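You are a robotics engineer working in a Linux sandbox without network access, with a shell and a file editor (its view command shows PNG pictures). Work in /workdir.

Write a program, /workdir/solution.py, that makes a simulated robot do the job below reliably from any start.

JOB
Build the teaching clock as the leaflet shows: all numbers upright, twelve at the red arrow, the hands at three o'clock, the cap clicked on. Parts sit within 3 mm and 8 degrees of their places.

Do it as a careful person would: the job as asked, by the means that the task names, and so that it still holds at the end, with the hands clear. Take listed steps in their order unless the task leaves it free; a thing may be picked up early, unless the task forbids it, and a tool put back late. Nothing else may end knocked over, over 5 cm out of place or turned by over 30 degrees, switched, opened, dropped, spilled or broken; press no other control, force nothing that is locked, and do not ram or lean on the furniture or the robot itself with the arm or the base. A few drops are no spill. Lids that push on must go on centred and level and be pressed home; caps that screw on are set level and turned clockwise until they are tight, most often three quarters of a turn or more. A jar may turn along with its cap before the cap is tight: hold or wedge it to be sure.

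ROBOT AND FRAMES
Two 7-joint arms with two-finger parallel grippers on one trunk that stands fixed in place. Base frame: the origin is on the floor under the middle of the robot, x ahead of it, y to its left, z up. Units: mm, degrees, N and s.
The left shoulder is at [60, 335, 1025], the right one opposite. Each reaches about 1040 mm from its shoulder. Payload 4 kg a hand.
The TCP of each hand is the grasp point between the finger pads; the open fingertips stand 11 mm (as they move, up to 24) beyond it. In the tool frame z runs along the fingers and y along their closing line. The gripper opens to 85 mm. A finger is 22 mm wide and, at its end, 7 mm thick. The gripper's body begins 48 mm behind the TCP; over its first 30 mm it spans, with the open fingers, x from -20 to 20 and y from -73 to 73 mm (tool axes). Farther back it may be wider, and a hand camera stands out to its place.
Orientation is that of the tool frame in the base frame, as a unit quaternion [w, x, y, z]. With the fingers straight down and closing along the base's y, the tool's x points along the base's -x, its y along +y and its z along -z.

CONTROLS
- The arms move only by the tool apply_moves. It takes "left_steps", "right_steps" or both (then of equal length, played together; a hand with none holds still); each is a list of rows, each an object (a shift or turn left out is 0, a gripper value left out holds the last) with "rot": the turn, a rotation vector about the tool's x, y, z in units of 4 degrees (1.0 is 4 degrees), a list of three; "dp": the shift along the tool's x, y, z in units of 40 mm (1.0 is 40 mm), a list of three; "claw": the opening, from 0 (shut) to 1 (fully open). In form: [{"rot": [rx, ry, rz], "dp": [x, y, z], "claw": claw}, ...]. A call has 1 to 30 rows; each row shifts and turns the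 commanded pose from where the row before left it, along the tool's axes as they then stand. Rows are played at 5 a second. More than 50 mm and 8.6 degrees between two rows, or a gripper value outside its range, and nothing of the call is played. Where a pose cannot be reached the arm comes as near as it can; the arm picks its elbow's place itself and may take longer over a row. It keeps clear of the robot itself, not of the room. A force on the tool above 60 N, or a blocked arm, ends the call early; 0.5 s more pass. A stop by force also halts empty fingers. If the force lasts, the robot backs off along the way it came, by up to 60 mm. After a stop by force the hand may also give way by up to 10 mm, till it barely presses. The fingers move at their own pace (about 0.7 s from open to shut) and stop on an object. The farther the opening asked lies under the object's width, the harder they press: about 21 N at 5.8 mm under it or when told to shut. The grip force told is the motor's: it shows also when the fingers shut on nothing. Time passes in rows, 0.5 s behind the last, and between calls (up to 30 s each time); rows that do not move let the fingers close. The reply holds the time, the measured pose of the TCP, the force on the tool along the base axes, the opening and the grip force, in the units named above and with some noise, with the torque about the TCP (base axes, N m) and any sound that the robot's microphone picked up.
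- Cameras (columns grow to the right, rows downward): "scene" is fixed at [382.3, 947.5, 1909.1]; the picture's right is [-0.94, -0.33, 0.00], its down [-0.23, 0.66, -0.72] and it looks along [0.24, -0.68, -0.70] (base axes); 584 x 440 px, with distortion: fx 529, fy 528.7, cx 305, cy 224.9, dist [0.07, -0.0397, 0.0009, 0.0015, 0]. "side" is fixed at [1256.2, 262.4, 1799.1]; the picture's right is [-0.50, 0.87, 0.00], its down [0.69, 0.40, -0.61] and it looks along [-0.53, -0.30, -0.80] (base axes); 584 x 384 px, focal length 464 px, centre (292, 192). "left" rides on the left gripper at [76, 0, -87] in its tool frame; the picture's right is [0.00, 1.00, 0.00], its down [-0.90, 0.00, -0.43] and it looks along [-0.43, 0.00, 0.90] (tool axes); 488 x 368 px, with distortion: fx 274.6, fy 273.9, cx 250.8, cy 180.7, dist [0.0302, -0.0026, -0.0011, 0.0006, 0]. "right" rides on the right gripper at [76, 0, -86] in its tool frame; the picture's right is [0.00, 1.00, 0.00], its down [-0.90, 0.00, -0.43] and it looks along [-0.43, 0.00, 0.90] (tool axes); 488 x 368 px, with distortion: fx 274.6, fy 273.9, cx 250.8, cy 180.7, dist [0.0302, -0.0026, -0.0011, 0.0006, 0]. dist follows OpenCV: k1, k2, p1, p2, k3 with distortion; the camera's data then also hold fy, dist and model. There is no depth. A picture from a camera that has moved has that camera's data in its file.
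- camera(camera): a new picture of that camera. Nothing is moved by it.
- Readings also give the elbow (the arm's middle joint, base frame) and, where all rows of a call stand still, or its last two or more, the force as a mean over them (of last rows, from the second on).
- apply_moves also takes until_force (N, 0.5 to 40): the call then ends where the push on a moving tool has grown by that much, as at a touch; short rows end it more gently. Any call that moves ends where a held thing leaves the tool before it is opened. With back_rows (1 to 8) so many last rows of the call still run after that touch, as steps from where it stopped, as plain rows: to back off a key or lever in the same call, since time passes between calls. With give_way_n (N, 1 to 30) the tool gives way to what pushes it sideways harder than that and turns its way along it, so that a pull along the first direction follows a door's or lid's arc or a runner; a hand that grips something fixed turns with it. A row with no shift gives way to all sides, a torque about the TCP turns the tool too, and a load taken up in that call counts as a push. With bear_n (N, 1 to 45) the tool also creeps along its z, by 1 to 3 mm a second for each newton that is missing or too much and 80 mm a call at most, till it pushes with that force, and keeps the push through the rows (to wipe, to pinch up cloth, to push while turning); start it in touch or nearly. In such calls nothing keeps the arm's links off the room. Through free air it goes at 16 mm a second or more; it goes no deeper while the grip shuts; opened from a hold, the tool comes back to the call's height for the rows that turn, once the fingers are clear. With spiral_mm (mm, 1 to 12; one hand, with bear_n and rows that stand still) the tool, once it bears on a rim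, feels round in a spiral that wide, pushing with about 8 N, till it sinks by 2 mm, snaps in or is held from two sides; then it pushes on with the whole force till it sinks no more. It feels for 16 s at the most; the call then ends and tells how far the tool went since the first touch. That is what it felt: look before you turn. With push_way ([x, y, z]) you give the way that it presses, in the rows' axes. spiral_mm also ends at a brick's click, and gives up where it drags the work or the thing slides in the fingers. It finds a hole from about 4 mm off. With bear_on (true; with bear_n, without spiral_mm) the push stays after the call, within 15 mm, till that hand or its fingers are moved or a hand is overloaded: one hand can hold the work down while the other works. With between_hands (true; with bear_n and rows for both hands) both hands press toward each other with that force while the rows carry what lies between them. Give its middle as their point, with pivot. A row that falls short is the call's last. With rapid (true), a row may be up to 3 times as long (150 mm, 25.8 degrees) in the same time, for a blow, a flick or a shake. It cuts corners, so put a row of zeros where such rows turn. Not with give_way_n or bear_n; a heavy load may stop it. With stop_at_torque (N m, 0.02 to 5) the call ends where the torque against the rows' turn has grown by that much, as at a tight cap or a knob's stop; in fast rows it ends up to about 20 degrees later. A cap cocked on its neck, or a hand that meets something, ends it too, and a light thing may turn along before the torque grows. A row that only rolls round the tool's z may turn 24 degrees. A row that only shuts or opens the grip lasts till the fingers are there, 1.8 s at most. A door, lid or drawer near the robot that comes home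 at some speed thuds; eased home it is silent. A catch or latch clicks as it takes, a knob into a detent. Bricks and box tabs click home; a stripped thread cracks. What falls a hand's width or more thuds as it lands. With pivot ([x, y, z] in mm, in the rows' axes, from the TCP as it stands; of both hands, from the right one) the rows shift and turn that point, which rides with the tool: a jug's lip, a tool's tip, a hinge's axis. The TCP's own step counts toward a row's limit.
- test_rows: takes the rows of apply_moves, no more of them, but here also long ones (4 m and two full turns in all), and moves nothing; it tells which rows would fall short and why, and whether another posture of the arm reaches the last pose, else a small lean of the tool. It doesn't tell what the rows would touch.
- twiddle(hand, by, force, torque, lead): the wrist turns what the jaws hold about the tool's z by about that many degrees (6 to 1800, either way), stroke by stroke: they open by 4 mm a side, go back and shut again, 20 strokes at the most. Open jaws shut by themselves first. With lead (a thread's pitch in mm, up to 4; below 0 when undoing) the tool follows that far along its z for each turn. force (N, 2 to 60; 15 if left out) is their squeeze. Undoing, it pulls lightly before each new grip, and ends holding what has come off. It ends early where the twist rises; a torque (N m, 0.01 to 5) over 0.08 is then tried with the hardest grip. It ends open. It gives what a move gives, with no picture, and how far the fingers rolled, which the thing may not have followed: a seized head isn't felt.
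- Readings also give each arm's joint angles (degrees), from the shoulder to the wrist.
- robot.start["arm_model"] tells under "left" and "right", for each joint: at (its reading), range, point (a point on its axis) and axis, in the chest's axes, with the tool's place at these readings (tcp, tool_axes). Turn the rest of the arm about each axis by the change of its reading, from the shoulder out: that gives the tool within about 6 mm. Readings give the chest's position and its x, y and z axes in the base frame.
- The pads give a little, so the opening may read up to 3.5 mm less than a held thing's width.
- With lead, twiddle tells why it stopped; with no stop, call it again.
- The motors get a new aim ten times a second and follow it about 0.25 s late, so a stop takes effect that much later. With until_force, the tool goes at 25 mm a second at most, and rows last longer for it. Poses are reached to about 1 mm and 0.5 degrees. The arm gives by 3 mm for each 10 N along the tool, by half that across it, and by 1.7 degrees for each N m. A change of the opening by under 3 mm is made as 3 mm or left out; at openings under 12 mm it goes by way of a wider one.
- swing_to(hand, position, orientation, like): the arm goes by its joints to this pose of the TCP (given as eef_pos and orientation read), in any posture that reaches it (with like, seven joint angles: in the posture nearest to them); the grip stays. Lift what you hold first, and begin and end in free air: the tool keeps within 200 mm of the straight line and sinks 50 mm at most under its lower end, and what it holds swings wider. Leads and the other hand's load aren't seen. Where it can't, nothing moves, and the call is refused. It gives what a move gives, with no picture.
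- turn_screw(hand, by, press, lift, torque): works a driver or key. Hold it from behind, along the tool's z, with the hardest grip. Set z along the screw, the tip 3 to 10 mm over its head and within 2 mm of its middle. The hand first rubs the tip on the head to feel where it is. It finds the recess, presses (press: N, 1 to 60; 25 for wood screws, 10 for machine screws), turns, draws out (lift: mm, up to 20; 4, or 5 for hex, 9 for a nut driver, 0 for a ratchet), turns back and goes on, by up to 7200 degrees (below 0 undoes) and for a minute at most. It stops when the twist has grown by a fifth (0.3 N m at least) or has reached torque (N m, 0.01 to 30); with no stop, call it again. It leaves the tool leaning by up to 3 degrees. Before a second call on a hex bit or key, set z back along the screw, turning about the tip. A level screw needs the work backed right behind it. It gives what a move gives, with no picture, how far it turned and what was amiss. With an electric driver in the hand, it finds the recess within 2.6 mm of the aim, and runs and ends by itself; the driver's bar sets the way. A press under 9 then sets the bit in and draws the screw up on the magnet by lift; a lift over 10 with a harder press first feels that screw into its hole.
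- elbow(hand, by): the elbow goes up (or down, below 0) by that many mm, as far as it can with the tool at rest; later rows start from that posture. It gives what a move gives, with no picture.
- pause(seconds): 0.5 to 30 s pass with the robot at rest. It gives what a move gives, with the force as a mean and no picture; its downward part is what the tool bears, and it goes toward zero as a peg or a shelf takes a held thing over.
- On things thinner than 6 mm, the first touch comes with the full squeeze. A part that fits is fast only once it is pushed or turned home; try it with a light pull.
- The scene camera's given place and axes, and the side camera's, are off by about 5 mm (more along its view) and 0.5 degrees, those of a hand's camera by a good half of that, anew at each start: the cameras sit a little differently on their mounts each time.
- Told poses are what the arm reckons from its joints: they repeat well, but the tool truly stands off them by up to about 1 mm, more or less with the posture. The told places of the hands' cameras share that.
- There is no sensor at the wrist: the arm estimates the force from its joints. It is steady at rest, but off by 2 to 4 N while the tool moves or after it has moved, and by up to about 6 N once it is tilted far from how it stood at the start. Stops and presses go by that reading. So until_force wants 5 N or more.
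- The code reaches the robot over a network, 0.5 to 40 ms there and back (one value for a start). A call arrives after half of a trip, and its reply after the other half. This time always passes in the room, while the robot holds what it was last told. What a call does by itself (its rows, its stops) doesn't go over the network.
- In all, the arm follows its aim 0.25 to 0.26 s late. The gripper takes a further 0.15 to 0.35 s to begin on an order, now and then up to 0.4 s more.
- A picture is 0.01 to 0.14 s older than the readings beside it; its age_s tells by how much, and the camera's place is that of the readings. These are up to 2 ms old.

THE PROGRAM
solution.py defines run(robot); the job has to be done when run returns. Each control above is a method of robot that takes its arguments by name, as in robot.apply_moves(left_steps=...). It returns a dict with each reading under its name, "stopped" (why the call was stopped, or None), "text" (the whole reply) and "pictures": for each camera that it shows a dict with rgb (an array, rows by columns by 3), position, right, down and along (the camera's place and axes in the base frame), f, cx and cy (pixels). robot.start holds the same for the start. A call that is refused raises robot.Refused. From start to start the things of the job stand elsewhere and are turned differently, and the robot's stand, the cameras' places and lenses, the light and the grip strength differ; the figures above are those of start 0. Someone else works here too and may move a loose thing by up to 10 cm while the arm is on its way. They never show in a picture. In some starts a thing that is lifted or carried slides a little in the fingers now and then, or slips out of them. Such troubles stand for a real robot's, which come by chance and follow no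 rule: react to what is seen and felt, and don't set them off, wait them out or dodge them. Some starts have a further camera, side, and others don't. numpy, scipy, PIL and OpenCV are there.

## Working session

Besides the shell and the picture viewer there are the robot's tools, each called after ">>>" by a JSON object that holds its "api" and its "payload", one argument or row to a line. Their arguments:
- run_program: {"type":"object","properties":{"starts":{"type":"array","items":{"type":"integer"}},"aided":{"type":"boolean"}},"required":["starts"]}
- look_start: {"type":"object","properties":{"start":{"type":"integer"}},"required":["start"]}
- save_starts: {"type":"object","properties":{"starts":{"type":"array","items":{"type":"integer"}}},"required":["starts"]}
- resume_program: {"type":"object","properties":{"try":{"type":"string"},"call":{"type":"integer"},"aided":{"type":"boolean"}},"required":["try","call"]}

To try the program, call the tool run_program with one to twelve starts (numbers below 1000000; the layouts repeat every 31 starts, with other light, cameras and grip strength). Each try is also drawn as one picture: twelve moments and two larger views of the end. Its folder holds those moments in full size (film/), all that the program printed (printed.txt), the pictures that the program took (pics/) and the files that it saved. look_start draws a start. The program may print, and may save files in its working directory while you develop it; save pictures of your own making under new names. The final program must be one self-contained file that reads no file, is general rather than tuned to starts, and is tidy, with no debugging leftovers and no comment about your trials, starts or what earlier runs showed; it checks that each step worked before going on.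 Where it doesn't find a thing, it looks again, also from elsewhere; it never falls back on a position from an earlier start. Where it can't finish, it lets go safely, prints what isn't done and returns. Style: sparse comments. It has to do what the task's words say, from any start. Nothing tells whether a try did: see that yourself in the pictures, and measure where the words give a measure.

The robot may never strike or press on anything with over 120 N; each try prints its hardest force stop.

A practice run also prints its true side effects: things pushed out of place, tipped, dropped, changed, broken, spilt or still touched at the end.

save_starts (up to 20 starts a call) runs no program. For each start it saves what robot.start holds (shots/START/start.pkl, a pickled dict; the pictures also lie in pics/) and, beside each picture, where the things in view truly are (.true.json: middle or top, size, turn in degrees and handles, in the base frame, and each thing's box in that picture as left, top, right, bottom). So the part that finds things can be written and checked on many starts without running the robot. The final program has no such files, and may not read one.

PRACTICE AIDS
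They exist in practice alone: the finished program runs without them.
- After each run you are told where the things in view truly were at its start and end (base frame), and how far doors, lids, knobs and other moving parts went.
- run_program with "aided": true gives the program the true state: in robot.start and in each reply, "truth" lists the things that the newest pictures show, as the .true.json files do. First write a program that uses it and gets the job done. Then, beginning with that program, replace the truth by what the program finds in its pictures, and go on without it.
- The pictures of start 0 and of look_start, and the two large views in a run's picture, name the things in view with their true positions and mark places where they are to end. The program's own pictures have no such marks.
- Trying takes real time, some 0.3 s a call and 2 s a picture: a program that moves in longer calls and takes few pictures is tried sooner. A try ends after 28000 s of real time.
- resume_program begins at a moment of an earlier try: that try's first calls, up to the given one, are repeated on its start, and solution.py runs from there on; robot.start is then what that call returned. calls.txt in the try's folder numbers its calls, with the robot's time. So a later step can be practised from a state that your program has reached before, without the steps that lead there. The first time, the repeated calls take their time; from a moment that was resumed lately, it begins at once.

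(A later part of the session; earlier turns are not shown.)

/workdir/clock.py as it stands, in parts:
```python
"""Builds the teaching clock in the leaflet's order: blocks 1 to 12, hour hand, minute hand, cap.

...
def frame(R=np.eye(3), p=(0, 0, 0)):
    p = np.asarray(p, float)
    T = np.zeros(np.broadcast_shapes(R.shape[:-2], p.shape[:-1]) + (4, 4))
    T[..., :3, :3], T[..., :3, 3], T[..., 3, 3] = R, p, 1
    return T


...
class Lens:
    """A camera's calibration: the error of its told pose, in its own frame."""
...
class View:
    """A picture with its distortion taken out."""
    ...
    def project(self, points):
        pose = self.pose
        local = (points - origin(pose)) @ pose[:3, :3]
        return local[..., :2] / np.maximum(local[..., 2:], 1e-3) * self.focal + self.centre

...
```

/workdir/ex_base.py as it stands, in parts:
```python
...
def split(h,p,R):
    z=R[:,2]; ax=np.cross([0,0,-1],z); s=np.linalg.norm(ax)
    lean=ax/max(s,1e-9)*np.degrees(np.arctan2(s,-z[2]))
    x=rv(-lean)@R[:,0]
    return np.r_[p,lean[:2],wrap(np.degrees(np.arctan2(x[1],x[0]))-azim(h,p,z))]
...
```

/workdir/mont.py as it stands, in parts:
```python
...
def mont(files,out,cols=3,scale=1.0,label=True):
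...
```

```bash
cd /workdir && cat src/f_arm.py ex_collect.py mont.py truthtab.py lg.py; ls; ls runs
```

```text
# ---------------------------------------------------------------- the arms

class Link:
    """The robot with its newest readings."""

    def __init__(self, robot):
        self.robot, self.readings = robot, robot.start

    def call(self, control, **arguments):
        try:
            reply = getattr(self.robot, control)(**arguments)
        except self.robot.Refused as refusal:
            raise Trouble(f"{control} was refused: {refusal}")
        if "clock" in reply:
            self.readings = reply
        return reply


class Arm:
    def __init__(self, link, side):
        self.link, self.side, self.lens = link, side, Lens()
        start = link.robot.start
        model = start["arm_model"][side]
        joints = np.array(model["point"])
        self.shoulder = joints[1] + start["chest position"]
        self.upper, self.fore = norm(joints[3] - joints[1]), norm(joints[5] - joints[3])
        self.wrist = norm(model["tcp"] - joints[5])
        self.span = self.upper + self.fore
        self.base_sense = np.sign(model["axis"][0][2])
        self.roll_sense = -np.sign(np.dot(model["axis"][6], model["tool_axes"][2]))
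        self.aim = self.pose
        self.mount = inverse(self.pose) @ View(start["pictures"][side], self.lens).told
        self.rest = self.leaning(self.shoulder + [290, 0.35 * self.shoulder[1], 85], 0, 0)

    def reading(self, name):
        return self.link.readings[f"{self.side}_{name}"]

    @property
    def pose(self):
        turn = Rotation.from_quat(np.roll(self.reading("orientation"), -1))
        return frame(turn.as_matrix(), self.reading("eef_pos"))

    @property
    def opening(self):
        return self.reading("gripper_width")

    def to_wrist(self, T):
        return origin(T) - self.wrist * T[..., :3, 2] - self.shoulder

    def bearing(self, T):
        reach = self.to_wrist(T)
        return np.degrees(np.arctan2(reach[..., 1], reach[..., 0]))

    def posture(self, T):
        """With the elbow up: the stretch of the arm and the twist, bend and roll of the wrist."""
        reach = self.to_wrist(T)
        stretch, along = norm(reach), unit(reach)
        above = unit(UP - along * along[..., 2:])
        part = (stretch ** 2 + self.upper ** 2 - self.fore ** 2) / (2 * stretch)
        rise = np.sqrt((self.upper ** 2 - part ** 2).clip(0))
        forearm = unit(reach - part[..., None] * along - rise[..., None] * above)
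        x, y, z = (T[..., :3, k] for k in range(3))
        side = np.cross(above, along)
        twist = np.degrees(np.arctan2(dot(z, side), dot(z, np.cross(side, forearm))))
        roll = np.degrees(np.arctan2(dot(forearm, y), dot(forearm, x)))
        return stretch, twist, angle_between(forearm, z), roll

    def strain(self, T):
        """The cost of a tool pose; infinite where it is out of comfortable reach."""
        stretch, twist, bend, roll = self.posture(T)
        spare = self.span - stretch
        fine = (spare > 7) & (stretch > 330) & (bend > 24) & (bend < 110) & (abs(twist) < 95) & (abs(roll) < 158)
        cost = (((35 - spare) / 28).clip(0) ** 2 + ((45 - bend) / 25).clip(0) ** 2
                + ((bend - 95) / 20).clip(0) ** 2 + 0.6 * (roll / 158) ** 4)
        return np.where(fine, cost, np.inf)

    def within_reach(self, T):
        reach = self.to_wrist(T)
        excess = (norm(reach) - self.span + 5).clip(0)
        return shifted(T, -unit(reach * [1, 1, 0]) * 1.1 * excess[..., None])

    def leaning(self, point, lean, roll):
        """A tool pose at the point, with the fingers leaning away from the shoulder."""
        axis = unit(np.cross(point - self.shoulder, UP))
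        return self.from_coordinates(np.r_[point, lean * axis[:2], roll])

    def coordinates(self, T, roll_near=None):
        """Place, lean and roll; straight lines in these keep off the last joint's stop."""
        lean = aligning(-UP, T[:3, 2])
        x = lean.T @ T[:3, 0]
        roll = np.degrees(np.arctan2(x[1], x[0])) - self.bearing(T)
        near = self.posture(T)[3] if roll_near is None else roll_near
        return np.r_[origin(T), rotvec(lean)[:2], near + wrap(roll - near)]

    def from_coordinates(self, c):
        lean = rotation(c[..., 3:] * [1, 1, 0])
        yaw = c[..., 5] + self.bearing(frame(lean @ DOWNWARD, c[..., :3]))
        return frame(lean @ yawed(yaw) @ DOWNWARD, c[..., :3])

    def line(self, waypoints, step):
        """Poses from the present aim through the waypoints, a row apart."""
        here = self.coordinates(self.aim, self.roll_sense * self.reading("joint angles")[6])
        poses = [self.aim[None]]
        for waypoint in waypoints:
            there = self.coordinates(waypoint)
            probe = self.from_coordinates(np.linspace(here, there, 9))
            steps = offset(probe[1:], probe[:-1])
            rows = 8 * max(norm(steps[:, :3]).max() / step, norm(steps[:, 3:]).max() / 8.0)
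            poses.append(self.from_coordinates(np.linspace(here, there, int(rows) + 2)[1:]))
            here = there
        return np.concatenate(poses)

    def play(self, poses, opening=None, **options):
        """Plays the poses as rows; gives the reason if the robot stopped early."""
        rows = []
        for step in inverse(poses[:-1]) @ poses[1:]:
            rows.append({"dp": (origin(step) / 40).tolist(), "rot": (rotvec(step[:3, :3]) / 4).tolist()})
        if opening is not None:
            rows[0]["claw"] = float(np.clip(opening / FULL_OPENING, 0, 1))
        for first in range(0, len(rows), 30):
            stopped = self.link.call("apply_moves", **{f"{self.side}_steps": rows[first:first + 30]}, **options)["stopped"]
            if stopped:
                break
        astray = norm(origin(self.pose) - origin(poses[-1])) > 3
        self.aim = self.pose if stopped or astray else poses[-1]
        return stopped or ("the arm fell short" if astray else None)

    def move(self, *waypoints, step=45, **options):
        return self.play(self.line(waypoints, step), **options)

    def grip(self, opening):
        self.play(np.array([self.aim] * 2), opening)

    def swing(self, T):
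        """Goes to the pose by the joints, in the posture with the elbow up."""
        stretch, _, bend, roll = self.posture(T)
        elbow = 2 * np.degrees(np.arccos(min(stretch / self.span, 1)))
        like = [self.base_sense * self.bearing(T), 30, 0, elbow, 0, bend, self.roll_sense * roll]
        self.link.call("swing_to", hand=self.side, position=origin(T).tolist(), like=[float(a) for a in like],
                       orientation=np.roll(Rotation.from_matrix(T[:3, :3]).as_quat(), 1).tolist())
        self.aim = self.pose

    def contorted(self):
        joints = self.reading("joint angles")
        return abs(joints[0]) > 100 or abs(joints[4]) > 125 or joints[5] < 5

    def picture(self):
        view = View(self.link.call("camera", camera=self.side)["pictures"][self.side], self.lens)
        view.tool, view.opening = view.told @ inverse(self.mount), self.opening
        return view

    def viewpoints(self, target, distance):
        """Tool poses that show the target above the fingers, with the direction of each view."""
        leans = np.vstack([[0, 0, 0], polar(np.array([[14], [28]]), np.arange(0, 360, 45)).reshape(-1, 3)])
        turns = (rotation(leans)[:, None] @ yawed(np.arange(0, 360, 30)) @ DOWNWARD).reshape(-1, 3, 3)
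        sight = turns @ self.mount[:3, :3] @ unit(np.array([0, -0.12, 1]))
        return frame(turns, target - distance * sight - turns @ origin(self.mount)), sight


import pickle, time
np.set_printoptions(precision=2,suppress=True,linewidth=200)
def run(robot):
    link=Link(robot); arms={s:Arm(link,s) for s in('left','right')}
    log=[]; cam=robot.camera
    class Spy:
        start=robot.start; Refused=robot.Refused
        def __getattr__(s,n): return getattr(robot,n)
        def camera(s,camera):
            r=cam(camera=camera); log.append([camera,r['pictures'][camera],{k:v for k,v in link.readings.items() if k not in('pictures',)},None]); return r
    link.robot=Spy()
    T={t['name']:np.array(t['centre']) for t in robot.start['truth']}
    def mv(a,P,**k):
        s=a.move(P,**k)
        if s or a.contorted(): print('MOVE',s,a.reading('joint angles'),np.array(a.posture(P)))
    def snap(a,tag):
        v=a.picture(); log[-1][3]=tag; return v
    def look(a,t,D,tilt,avoid=()):
        P,S=a.viewpoints(t,D); o=offset(P,a.aim)
        c=a.strain(P)+norm(o[:,:3])/150+abs(a.posture(P)[3]-a.posture(a.aim)[3])/90+abs(angle_between(S,-UP)-tilt)/8
        for s in avoid: c+=(60-angle_between(S,s)).clip(0)/8
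        i=c.argmin(); mv(a,P[i]); return S[i]
    try:
      for a in arms.values():
        if a.contorted(): a.swing(a.rest); print('swing',a.reading('joint angles'))
      mv(arms['right'],arms['right'].rest)
      face=None
      for side,a in arms.items():
        if face is None:
            look(a,np.array([640,100,871.]),370,10); v=snap(a,'find'); face=rough_face(v,871); print('rough',None if face is None else offset(face,np.eye(4)))
            if face is None: face=frame(yawed(-90),T['teaching clock face']-[0,0,7])
        views=[]
        for roll in (-100,0,100):
            R=a.leaning(origin(face),22,roll)[:3,:3]
            sight=R@a.mount[:3,:3]@unit(np.array([0,-.2,1]))
            mv(a,frame(R,origin(face)-235*sight-R@origin(a.mount))); views.append(snap(a,'cal'))
        try: face=calibrate(a.lens,views,face); print(side,'free',offset(face,np.eye(4)),offset(a.lens.error,np.eye(4)))
        except Trouble as e: print(e)
        spot=origin(face)+38*unit((a.shoulder-origin(face))*[1,1,0])
        for lean in range(0,40,5):
            P=a.leaning(spot,lean,0); P=shifted(P,-24*P[:3,2]+UP*11*np.sin(np.radians(lean)))
            if a.strain(shifted(P,50*UP))<.8: break
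        mv(a,shifted(P,60*UP),opening=0); mv(a,shifted(P,8*UP)); s=a.move(shifted(P,-8*UP),step=2,until_force=6)
        z=carry(a.pose,np.array([[-11,0,24],[11,0,24.]]))[:,2].min(); print('touch',lean,z,bool(s))
        mv(a,shifted(P,80*UP)); a.grip(85)
        try: face=calibrate(a.lens,views,face,z); print(side,'fixed',offset(face,np.eye(4)),offset(a.lens.error,np.eye(4)))
        except Trouble as e: print(e)
        log.append([side,None,dict(error=a.lens.error,face=face),'result'])
        sg=1 if side=='left' else -1
        for dx,dy in ((-80,200),(80,200),(80,390),(-80,390)):
            look(a,np.array([640+dx,face[1,3]+sg*dy*(1 if sg>0 else .9),860]),330,15); snap(a,'survey')
        todo=[n for n in T if 'face' not in n and (T[n][1]-face[1,3])*sg>0]
        while todo:
            n=min(todo,key=lambda n:norm(T[n]-origin(a.aim))); todo.remove(n)
            s=look(a,T[n],215,33); snap(a,n); look(a,T[n],215,33,[s]); snap(a,n)
        mv(a,shifted(a.within_reach(shifted(a.aim,80*UP)),0)); mv(a,a.rest)
    finally:
        pickle.dump(dict(log=log,start=robot.start),open('log.pkl','wb'))
import cv2,sys,numpy as np
def mont(files,out,cols=3,scale=1.0,label=True):
    ims=[cv2.imread(f) if isinstance(f,str) else f for f in files]
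    h=max(i.shape[0] for i in ims); w=max(i.shape[1] for i in ims)
    o=[]
    for f,i in zip(files,ims):
        c=np.zeros((h,w,3),np.uint8); c[:i.shape[0],:i.shape[1]]=i
        c=cv2.resize(c,None,fx=scale,fy=scale,interpolation=cv2.INTER_CUBIC if scale>1 else cv2.INTER_AREA)
        if label and isinstance(f,str): cv2.putText(c,f.split('/')[-1],(3,12),0,0.45,(255,255,0),1)
        o.append(c)
    while len(o)%cols: o.append(np.zeros_like(o[0]))
    cv2.imwrite(out,np.vstack([np.hstack(o[r:r+cols]) for r in range(0,len(o),cols)]))
if __name__=='__main__':
    mont(sys.argv[4:],sys.argv[1],int(sys.argv[2]),float(sys.argv[3]))
import json,glob,pickle,sys
def truth(s):
    th={}
    for f in glob.glob(f'shots/{s}/pics/*.true.json'):
        for t in json.load(open(f))['things']: th[t['name']]=t
    return th
if __name__=='__main__':
  for s in range(31):
    th=truth(s)
    print('start',s,len(th),[c for c in pickle.load(open(f'shots/{s}/start.pkl','rb'))['pictures']])
    for n,t in sorted(th.items()):
        if s<3 or t['tilt']!=0 or 'block' not in n: print('   ',n,t['centre'],t['size'],t['yaw'],t['tilt'],t['foot_top_z'], {k:v for k,v in t.items() if k not in('name','centre','size','yaw','tilt','foot_top_z','box')})
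import pickle,cv2,numpy as np
from mont import mont
def load(run): return pickle.load(open(f'runs/{run}/log.pkl','rb'))
def img(e): return e[2]['pictures'][e[1]]['rgb'][:,:,::-1].copy()
build.sh
clock.py
ex_base.py
ex_collect.py
geo1.py
geo2.py
geo3.py
lg.py
mont.py
pics
runs
shots
solution.py
src
start0
tmp
truthtab.py
003_start9
004_start0
005_start0
006_start0
007_start0
008_start10
008_start18
008_start5
008_start9
```

```bash
cd /workdir && cat > ds.py <<'E'
import pickle,cv2,numpy as np
from mont import mont
def load(s,run='008'): return pickle.load(open(f'runs/{run}_start{s}/log.pkl','rb'))
def bgr(p): return p['rgb'][:,:,::-1].copy()
E
python3 -c "
from ds import *
for s in (5,9,10,18):
    d=load(s); L=[e for e in d['log'] if e[1] is not None]
    print(s,len(L),[e[3] for e in L][:16])
    mont([bgr(e[1]) for e in L if e[3]=='survey'],f'tmp/sv{s}.png',4,1.0)
"
```

```text
5 45 ['find', 'cal', 'cal', 'cal', 'survey', 'survey', 'survey', 'survey', 'number twelve block', 'number twelve block', 'number five block', 'number five block', 'hour hand', 'hour hand', 'number four block', 'number four block']
9 45 ['find', 'cal', 'cal', 'cal', 'survey', 'survey', 'survey', 'survey', 'number seven block', 'number seven block', 'hour hand', 'hour hand', 'number nine block', 'number nine block', 'number four block', 'number four block']
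10 45 ['find', 'cal', 'cal', 'cal', 'survey', 'survey', 'survey', 'survey', 'number five block', 'number five block', 'number seven block', 'number seven block', 'number two block', 'number two block', 'number four block', 'number four block']
18 45 ['find', 'cal', 'cal', 'cal', 'survey', 'survey', 'survey', 'survey', 'number twelve block', 'number twelve block', 'number two block', 'number two block', 'number seven block', 'number seven block', 'number five block', 'number five block']
```

View /workdir/tmp/sv5.png

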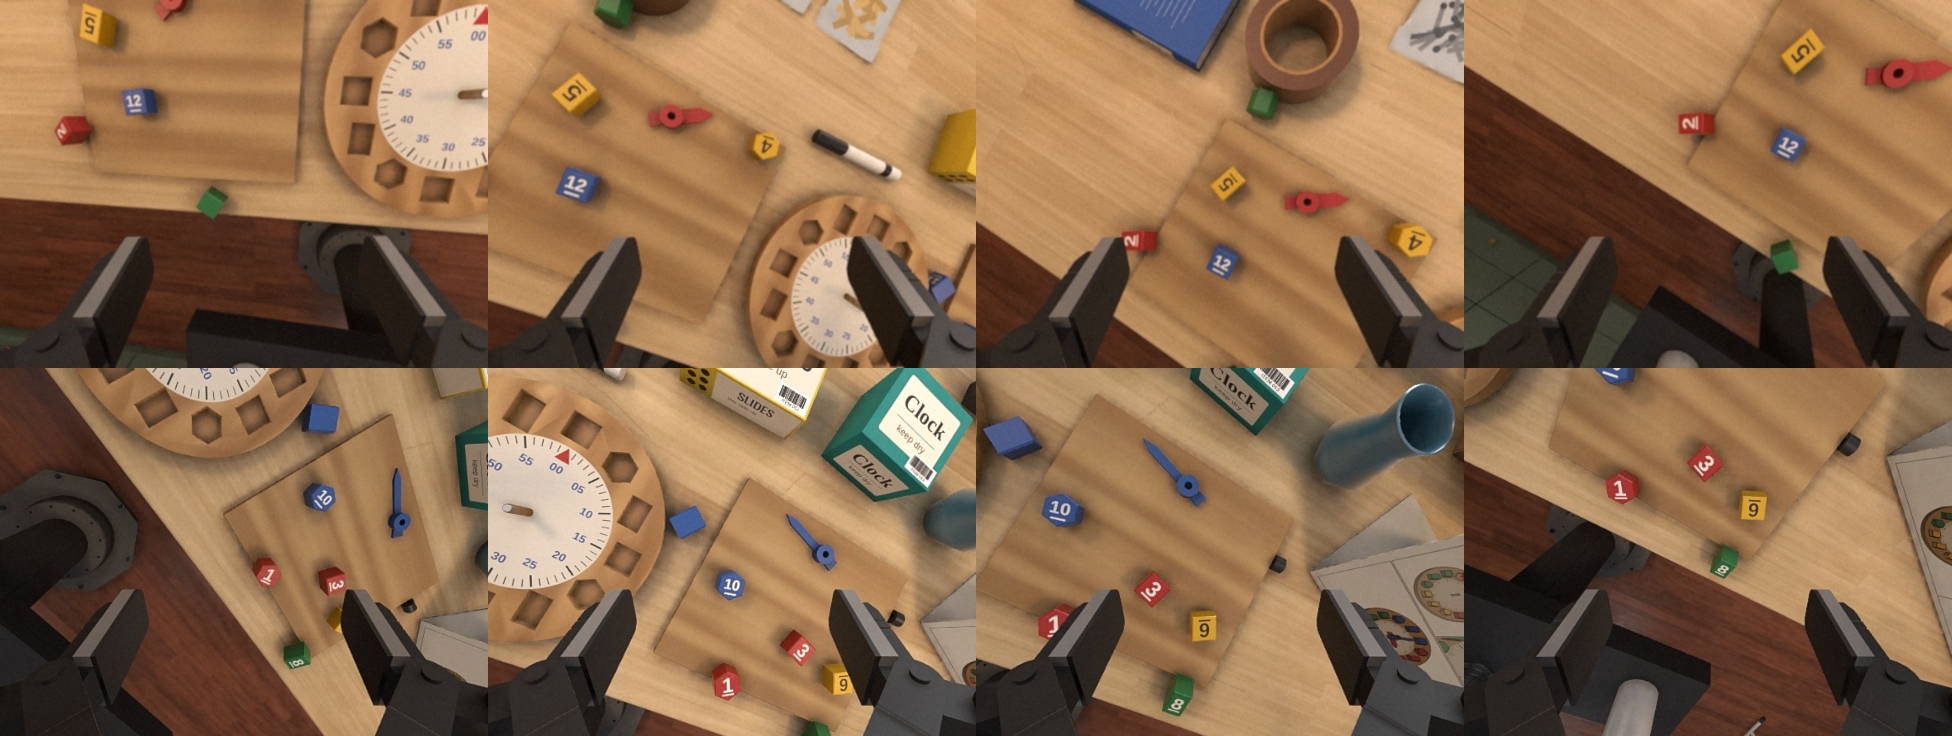

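View /workdir/tmp/sv10.png

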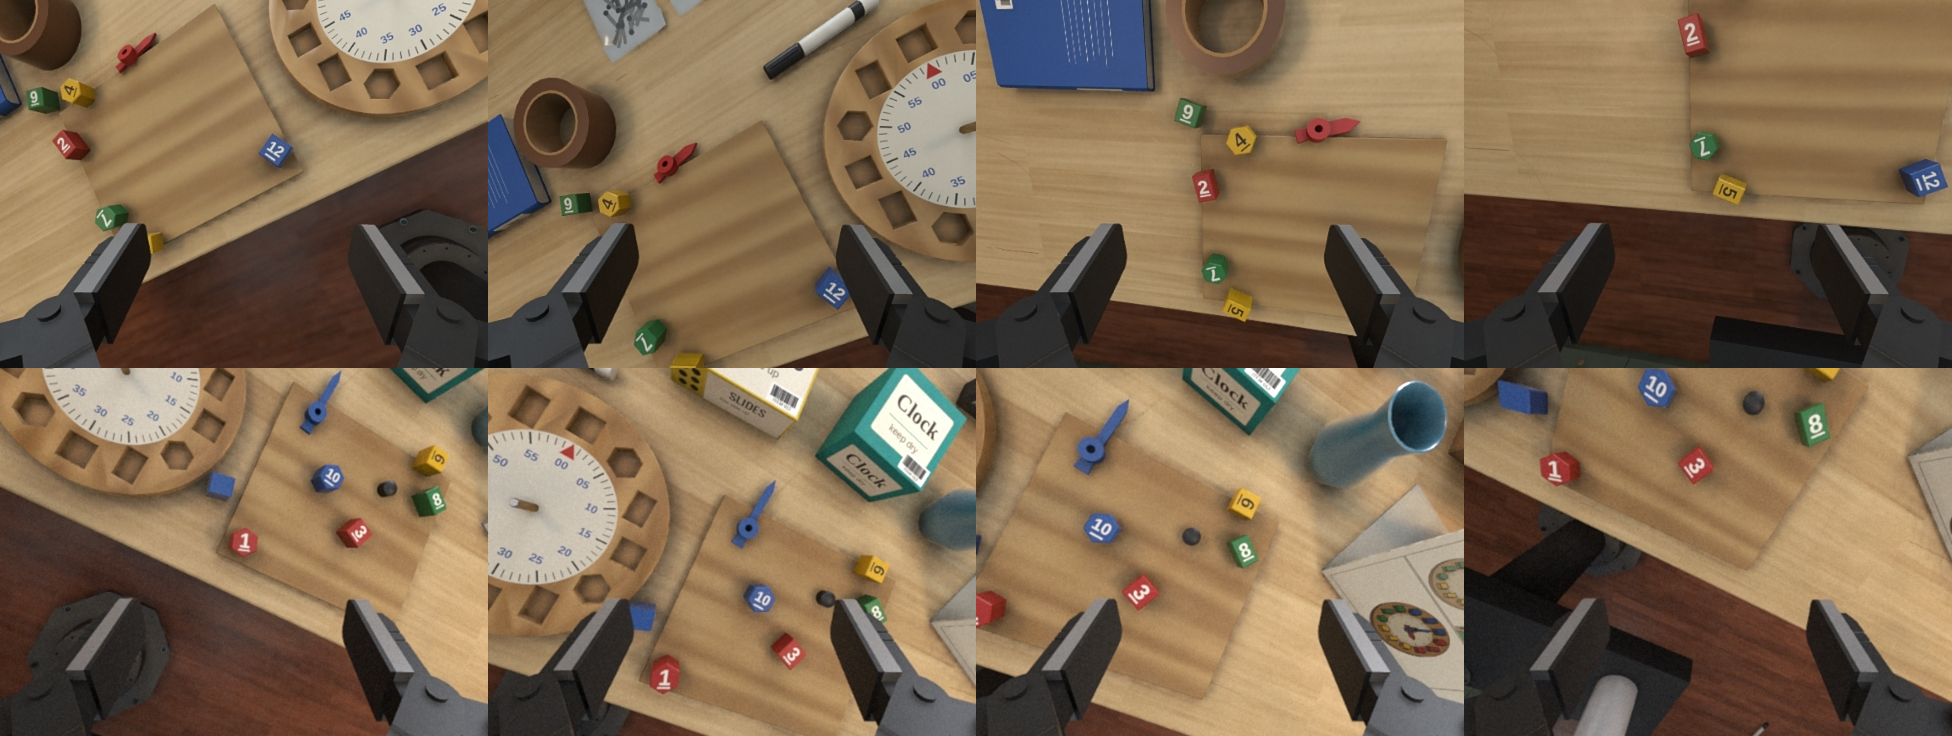

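```bash
cd /workdir && cat >> ds.py <<'E'
import clock as C
def views(s,run='008'):
    d=load(s,run); lens={'left':C.Lens(),'right':C.Lens()}; out=[]; faces={}
    for side,p,r,tag in d['log']:
        if tag=='result': lens[side].error=r['error']; faces[side]=r['face']
    for side,p,r,tag in d['log']:
        if p is not None:
            v=C.View(p,lens[side]); v.side=side; v.tag=tag; v.readings=r; v.opening=r[side+'_gripper_width']
            v.tool=C.frame(C.Rotation.from_quat(np.roll(r[side+'_orientation'],-1)).as_matrix(),r[side+'_eef_pos'])
            out.append(v)
    T={t['name']:t for t in d['start']['truth']}
    return out,T,faces
def crop(v,p,r=48,k=3):
    c=v.project(np.array(p,float)); im=cv2.getRectSubPix(v.rgb.astype(np.uint8),(2*r,2*r),(float(round(c[0]))-.5,float(round(c[1]))-.5))[:,:,::-1]
    return cv2.resize(im,None,fx=k,fy=k,interpolation=cv2.INTER_CUBIC)
E
python3 -c "
from ds import *
for s in (5,9,10,18):
    V,T,F=views(s)
    mont([crop(v,T[v.tag]['centre'],48,2) for v in V if v.tag in T],f'tmp/cl{s}.png',10,1.0)
mont([f'tmp/cl{s}.png' for s in (5,9)],'tmp/cla.png',1,1.0,False)
mont([f'tmp/cl{s}.png' for s in (10,18)],'tmp/clb.png',1,1.0,False)
"
```

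```text
(no output)
```

View /workdir/tmp/cla.png

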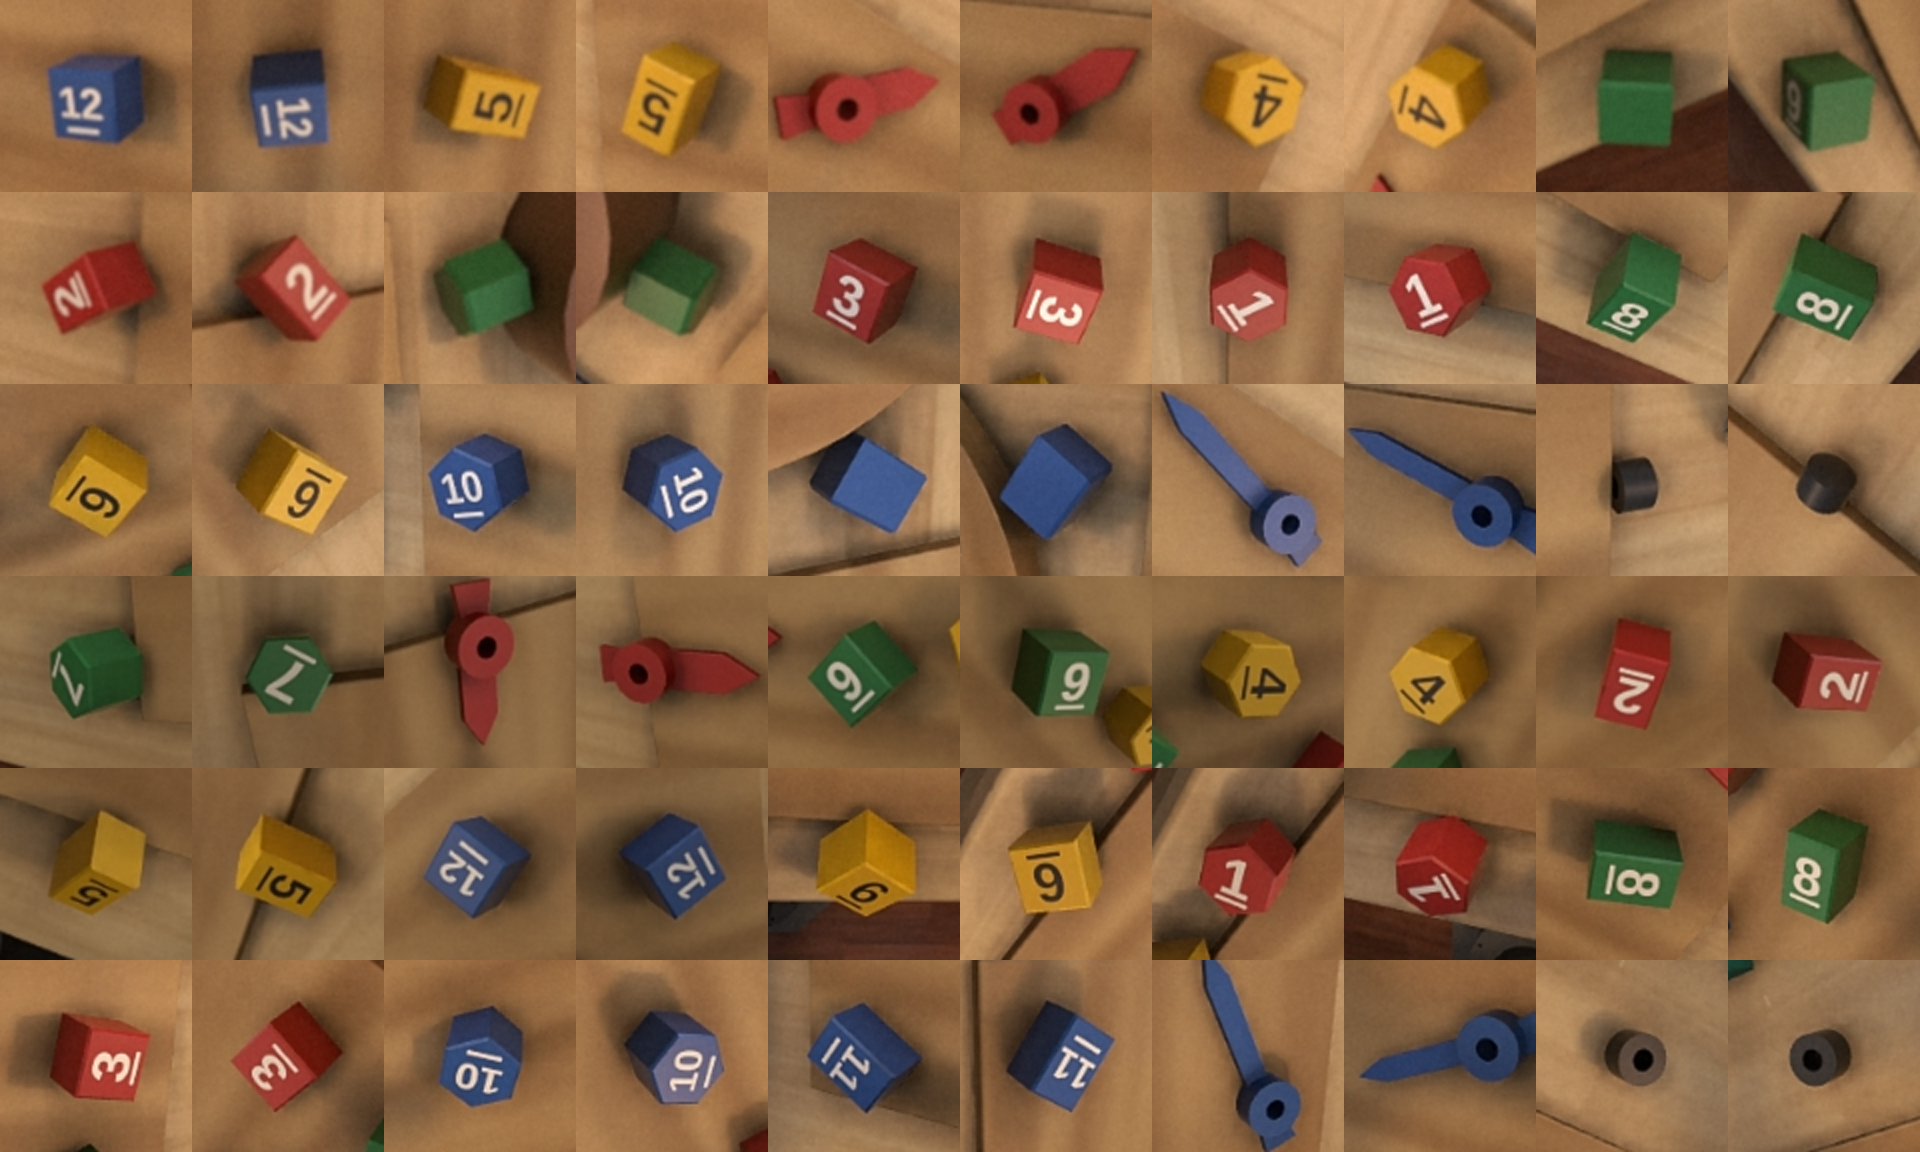

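View /workdir/tmp/clb.png

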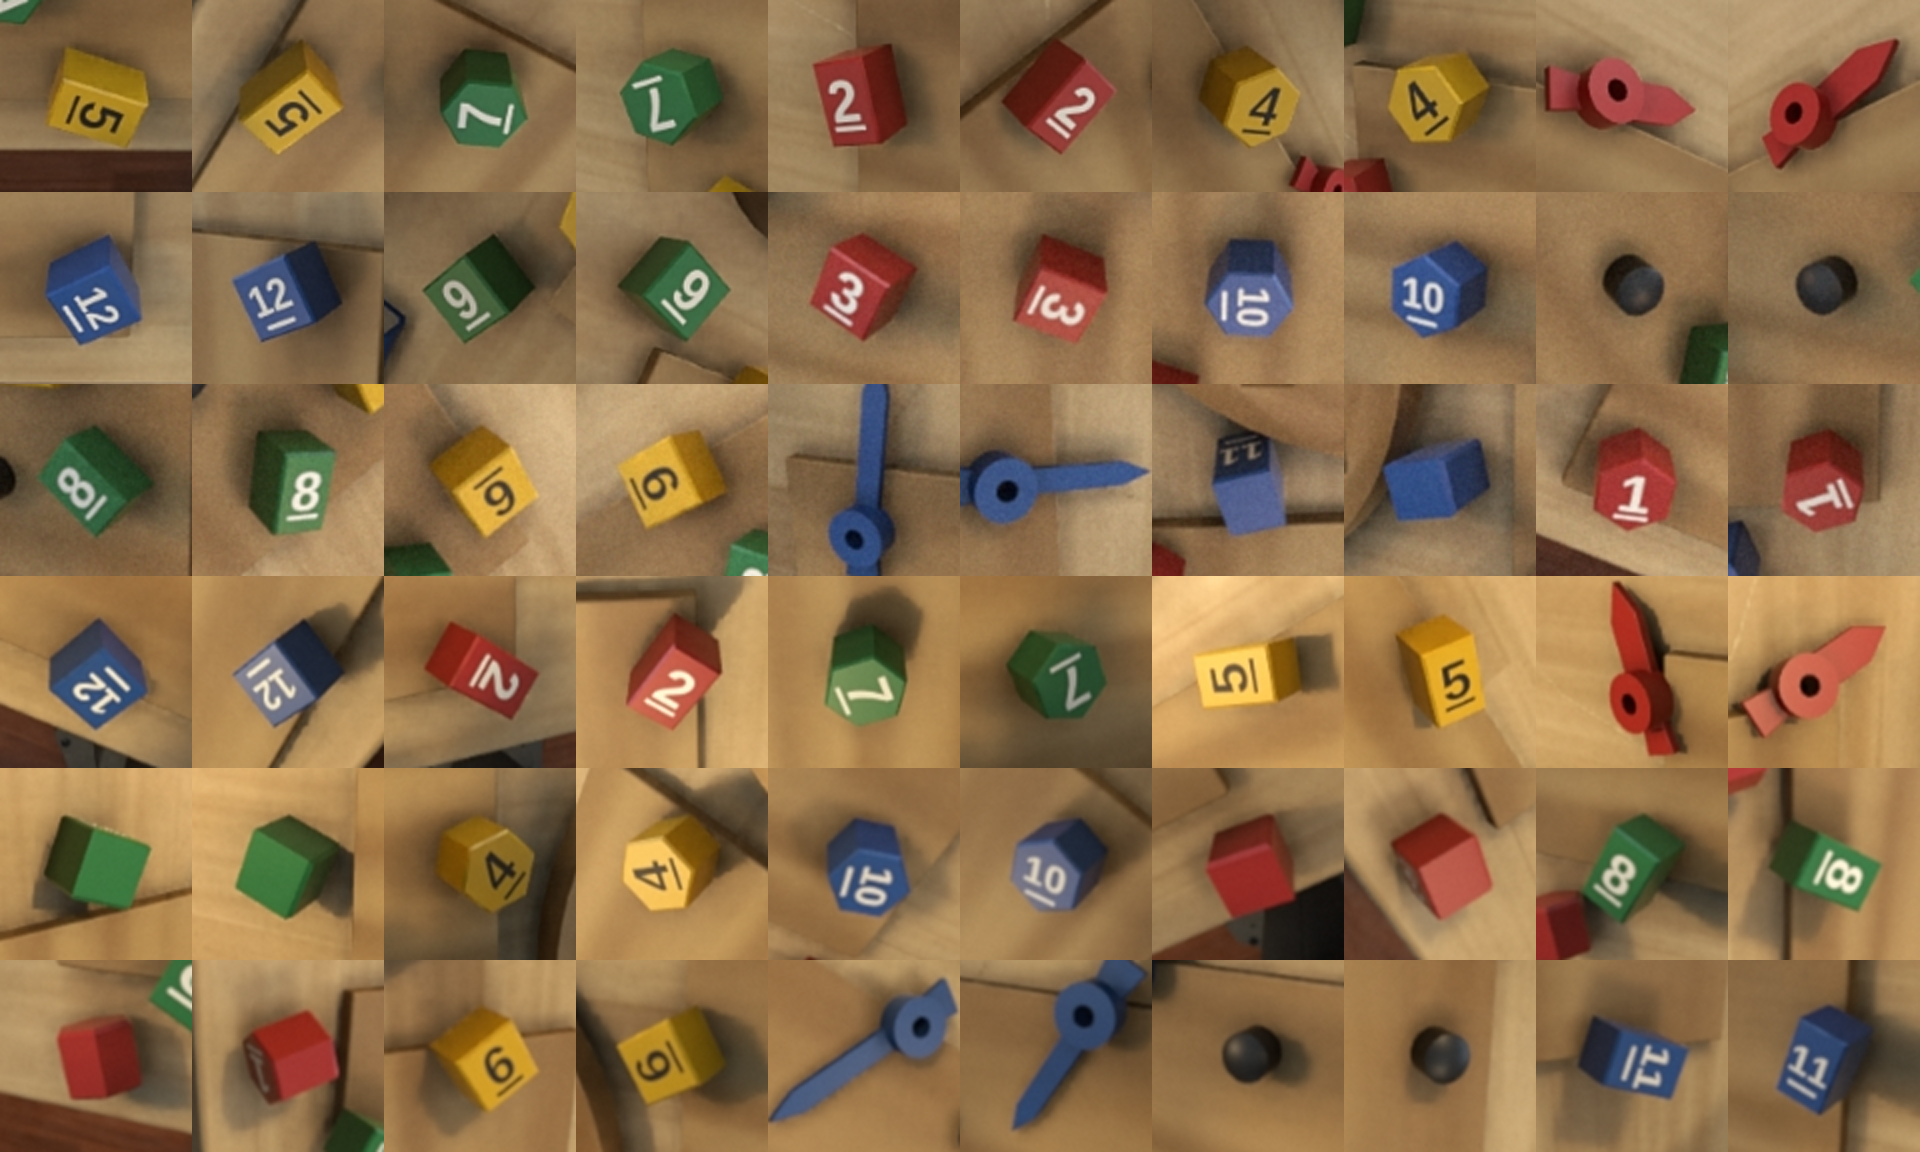

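```bash
cd /workdir && cat > t1.py <<'E'
from ds import *
NUM='one two three four five six seven eight nine ten eleven twelve'.split()
def colour_of(n):
    if n=='hour hand': return 0
    if n=='minute hand': return 3
    if 'cap' in n: return 4
    return NUM.index(n.split()[1])//3
def chroma(rgb):
    L=np.log(rgb+4); return np.stack([L[...,0]-L[...,1],L[...,2]-L[...,1]],-1)
if __name__=='__main__':
  ims=[]
  for s in (5,9,10,18):
    V,T,F=views(s)
    if s==5: print(T.keys())
    for side in('left','right'):
      im=np.full((600,600,3),255,np.uint8)
      pts={k:[] for k in range(6)}; W=[]
      for v in V:
        if v.side!=side or v.tag not in T: continue
        rgb=cv2.GaussianBlur(v.rgb,(0,0),0.8); ch=chroma(rgb)
        c=v.project(np.array(T[v.tag]['centre']))
        yy,xx=np.mgrid[:368,:488]; r=np.hypot(xx-c[0],yy-c[1])
        ok=(ch[...,0]>0.1)&(ch[...,0]<.55)&(ch[...,1]<-.2)&(rgb[...,1]>70)
        wood=np.median(ch[ok],0); W.append(wood)
        pts[colour_of(v.tag)].append(ch[r<(14 if 'block' in v.tag else 9)]-wood)
        pts[5].append((ch[(r>32)&(r<70)]-wood)[::3])
      print(s,side,np.round(np.min(W,0),2),np.round(np.max(W,0),2))
      for k,col in ((5,(150,170,190)),(0,(0,0,255)),(1,(0,190,220)),(2,(0,160,0)),(3,(255,0,0)),(4,(0,0,0))):
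        if pts[k]:
            p=np.vstack(pts[k]); x=(300+p[:,0]*200).astype(int).clip(0,599); y=(300-p[:,1]*200).astype(int).clip(0,599); im[y,x]=col
      for g in range(0,600,100): im[g,::4]=0; im[::4,g]=0
      ims.append(im)
  mont(ims,'tmp/chroma.png',4,0.8)
E
python3 t1.py
```

```text
dict_keys(['teaching clock face', 'number seven block', 'number two block', 'number twelve block', 'number nine block', 'number four block', 'number five block', 'number one block', 'number ten block', 'number six block', 'number eleven block', 'number three block', 'number eight block', 'hour hand', 'minute hand', 'axle cap'])
5 left [ 0.28 -0.44] [ 0.31 -0.38]
5 right [ 0.23 -0.4 ] [ 0.28 -0.34]
9 left [ 0.24 -0.44] [ 0.28 -0.39]
9 right [ 0.26 -0.45] [ 0.32 -0.36]
10 left [ 0.18 -0.37] [ 0.22 -0.31]
10 right [ 0.2  -0.37] [ 0.24 -0.32]
18 left [ 0.23 -0.52] [ 0.27 -0.44]
18 right [ 0.2  -0.47] [ 0.26 -0.38]
```

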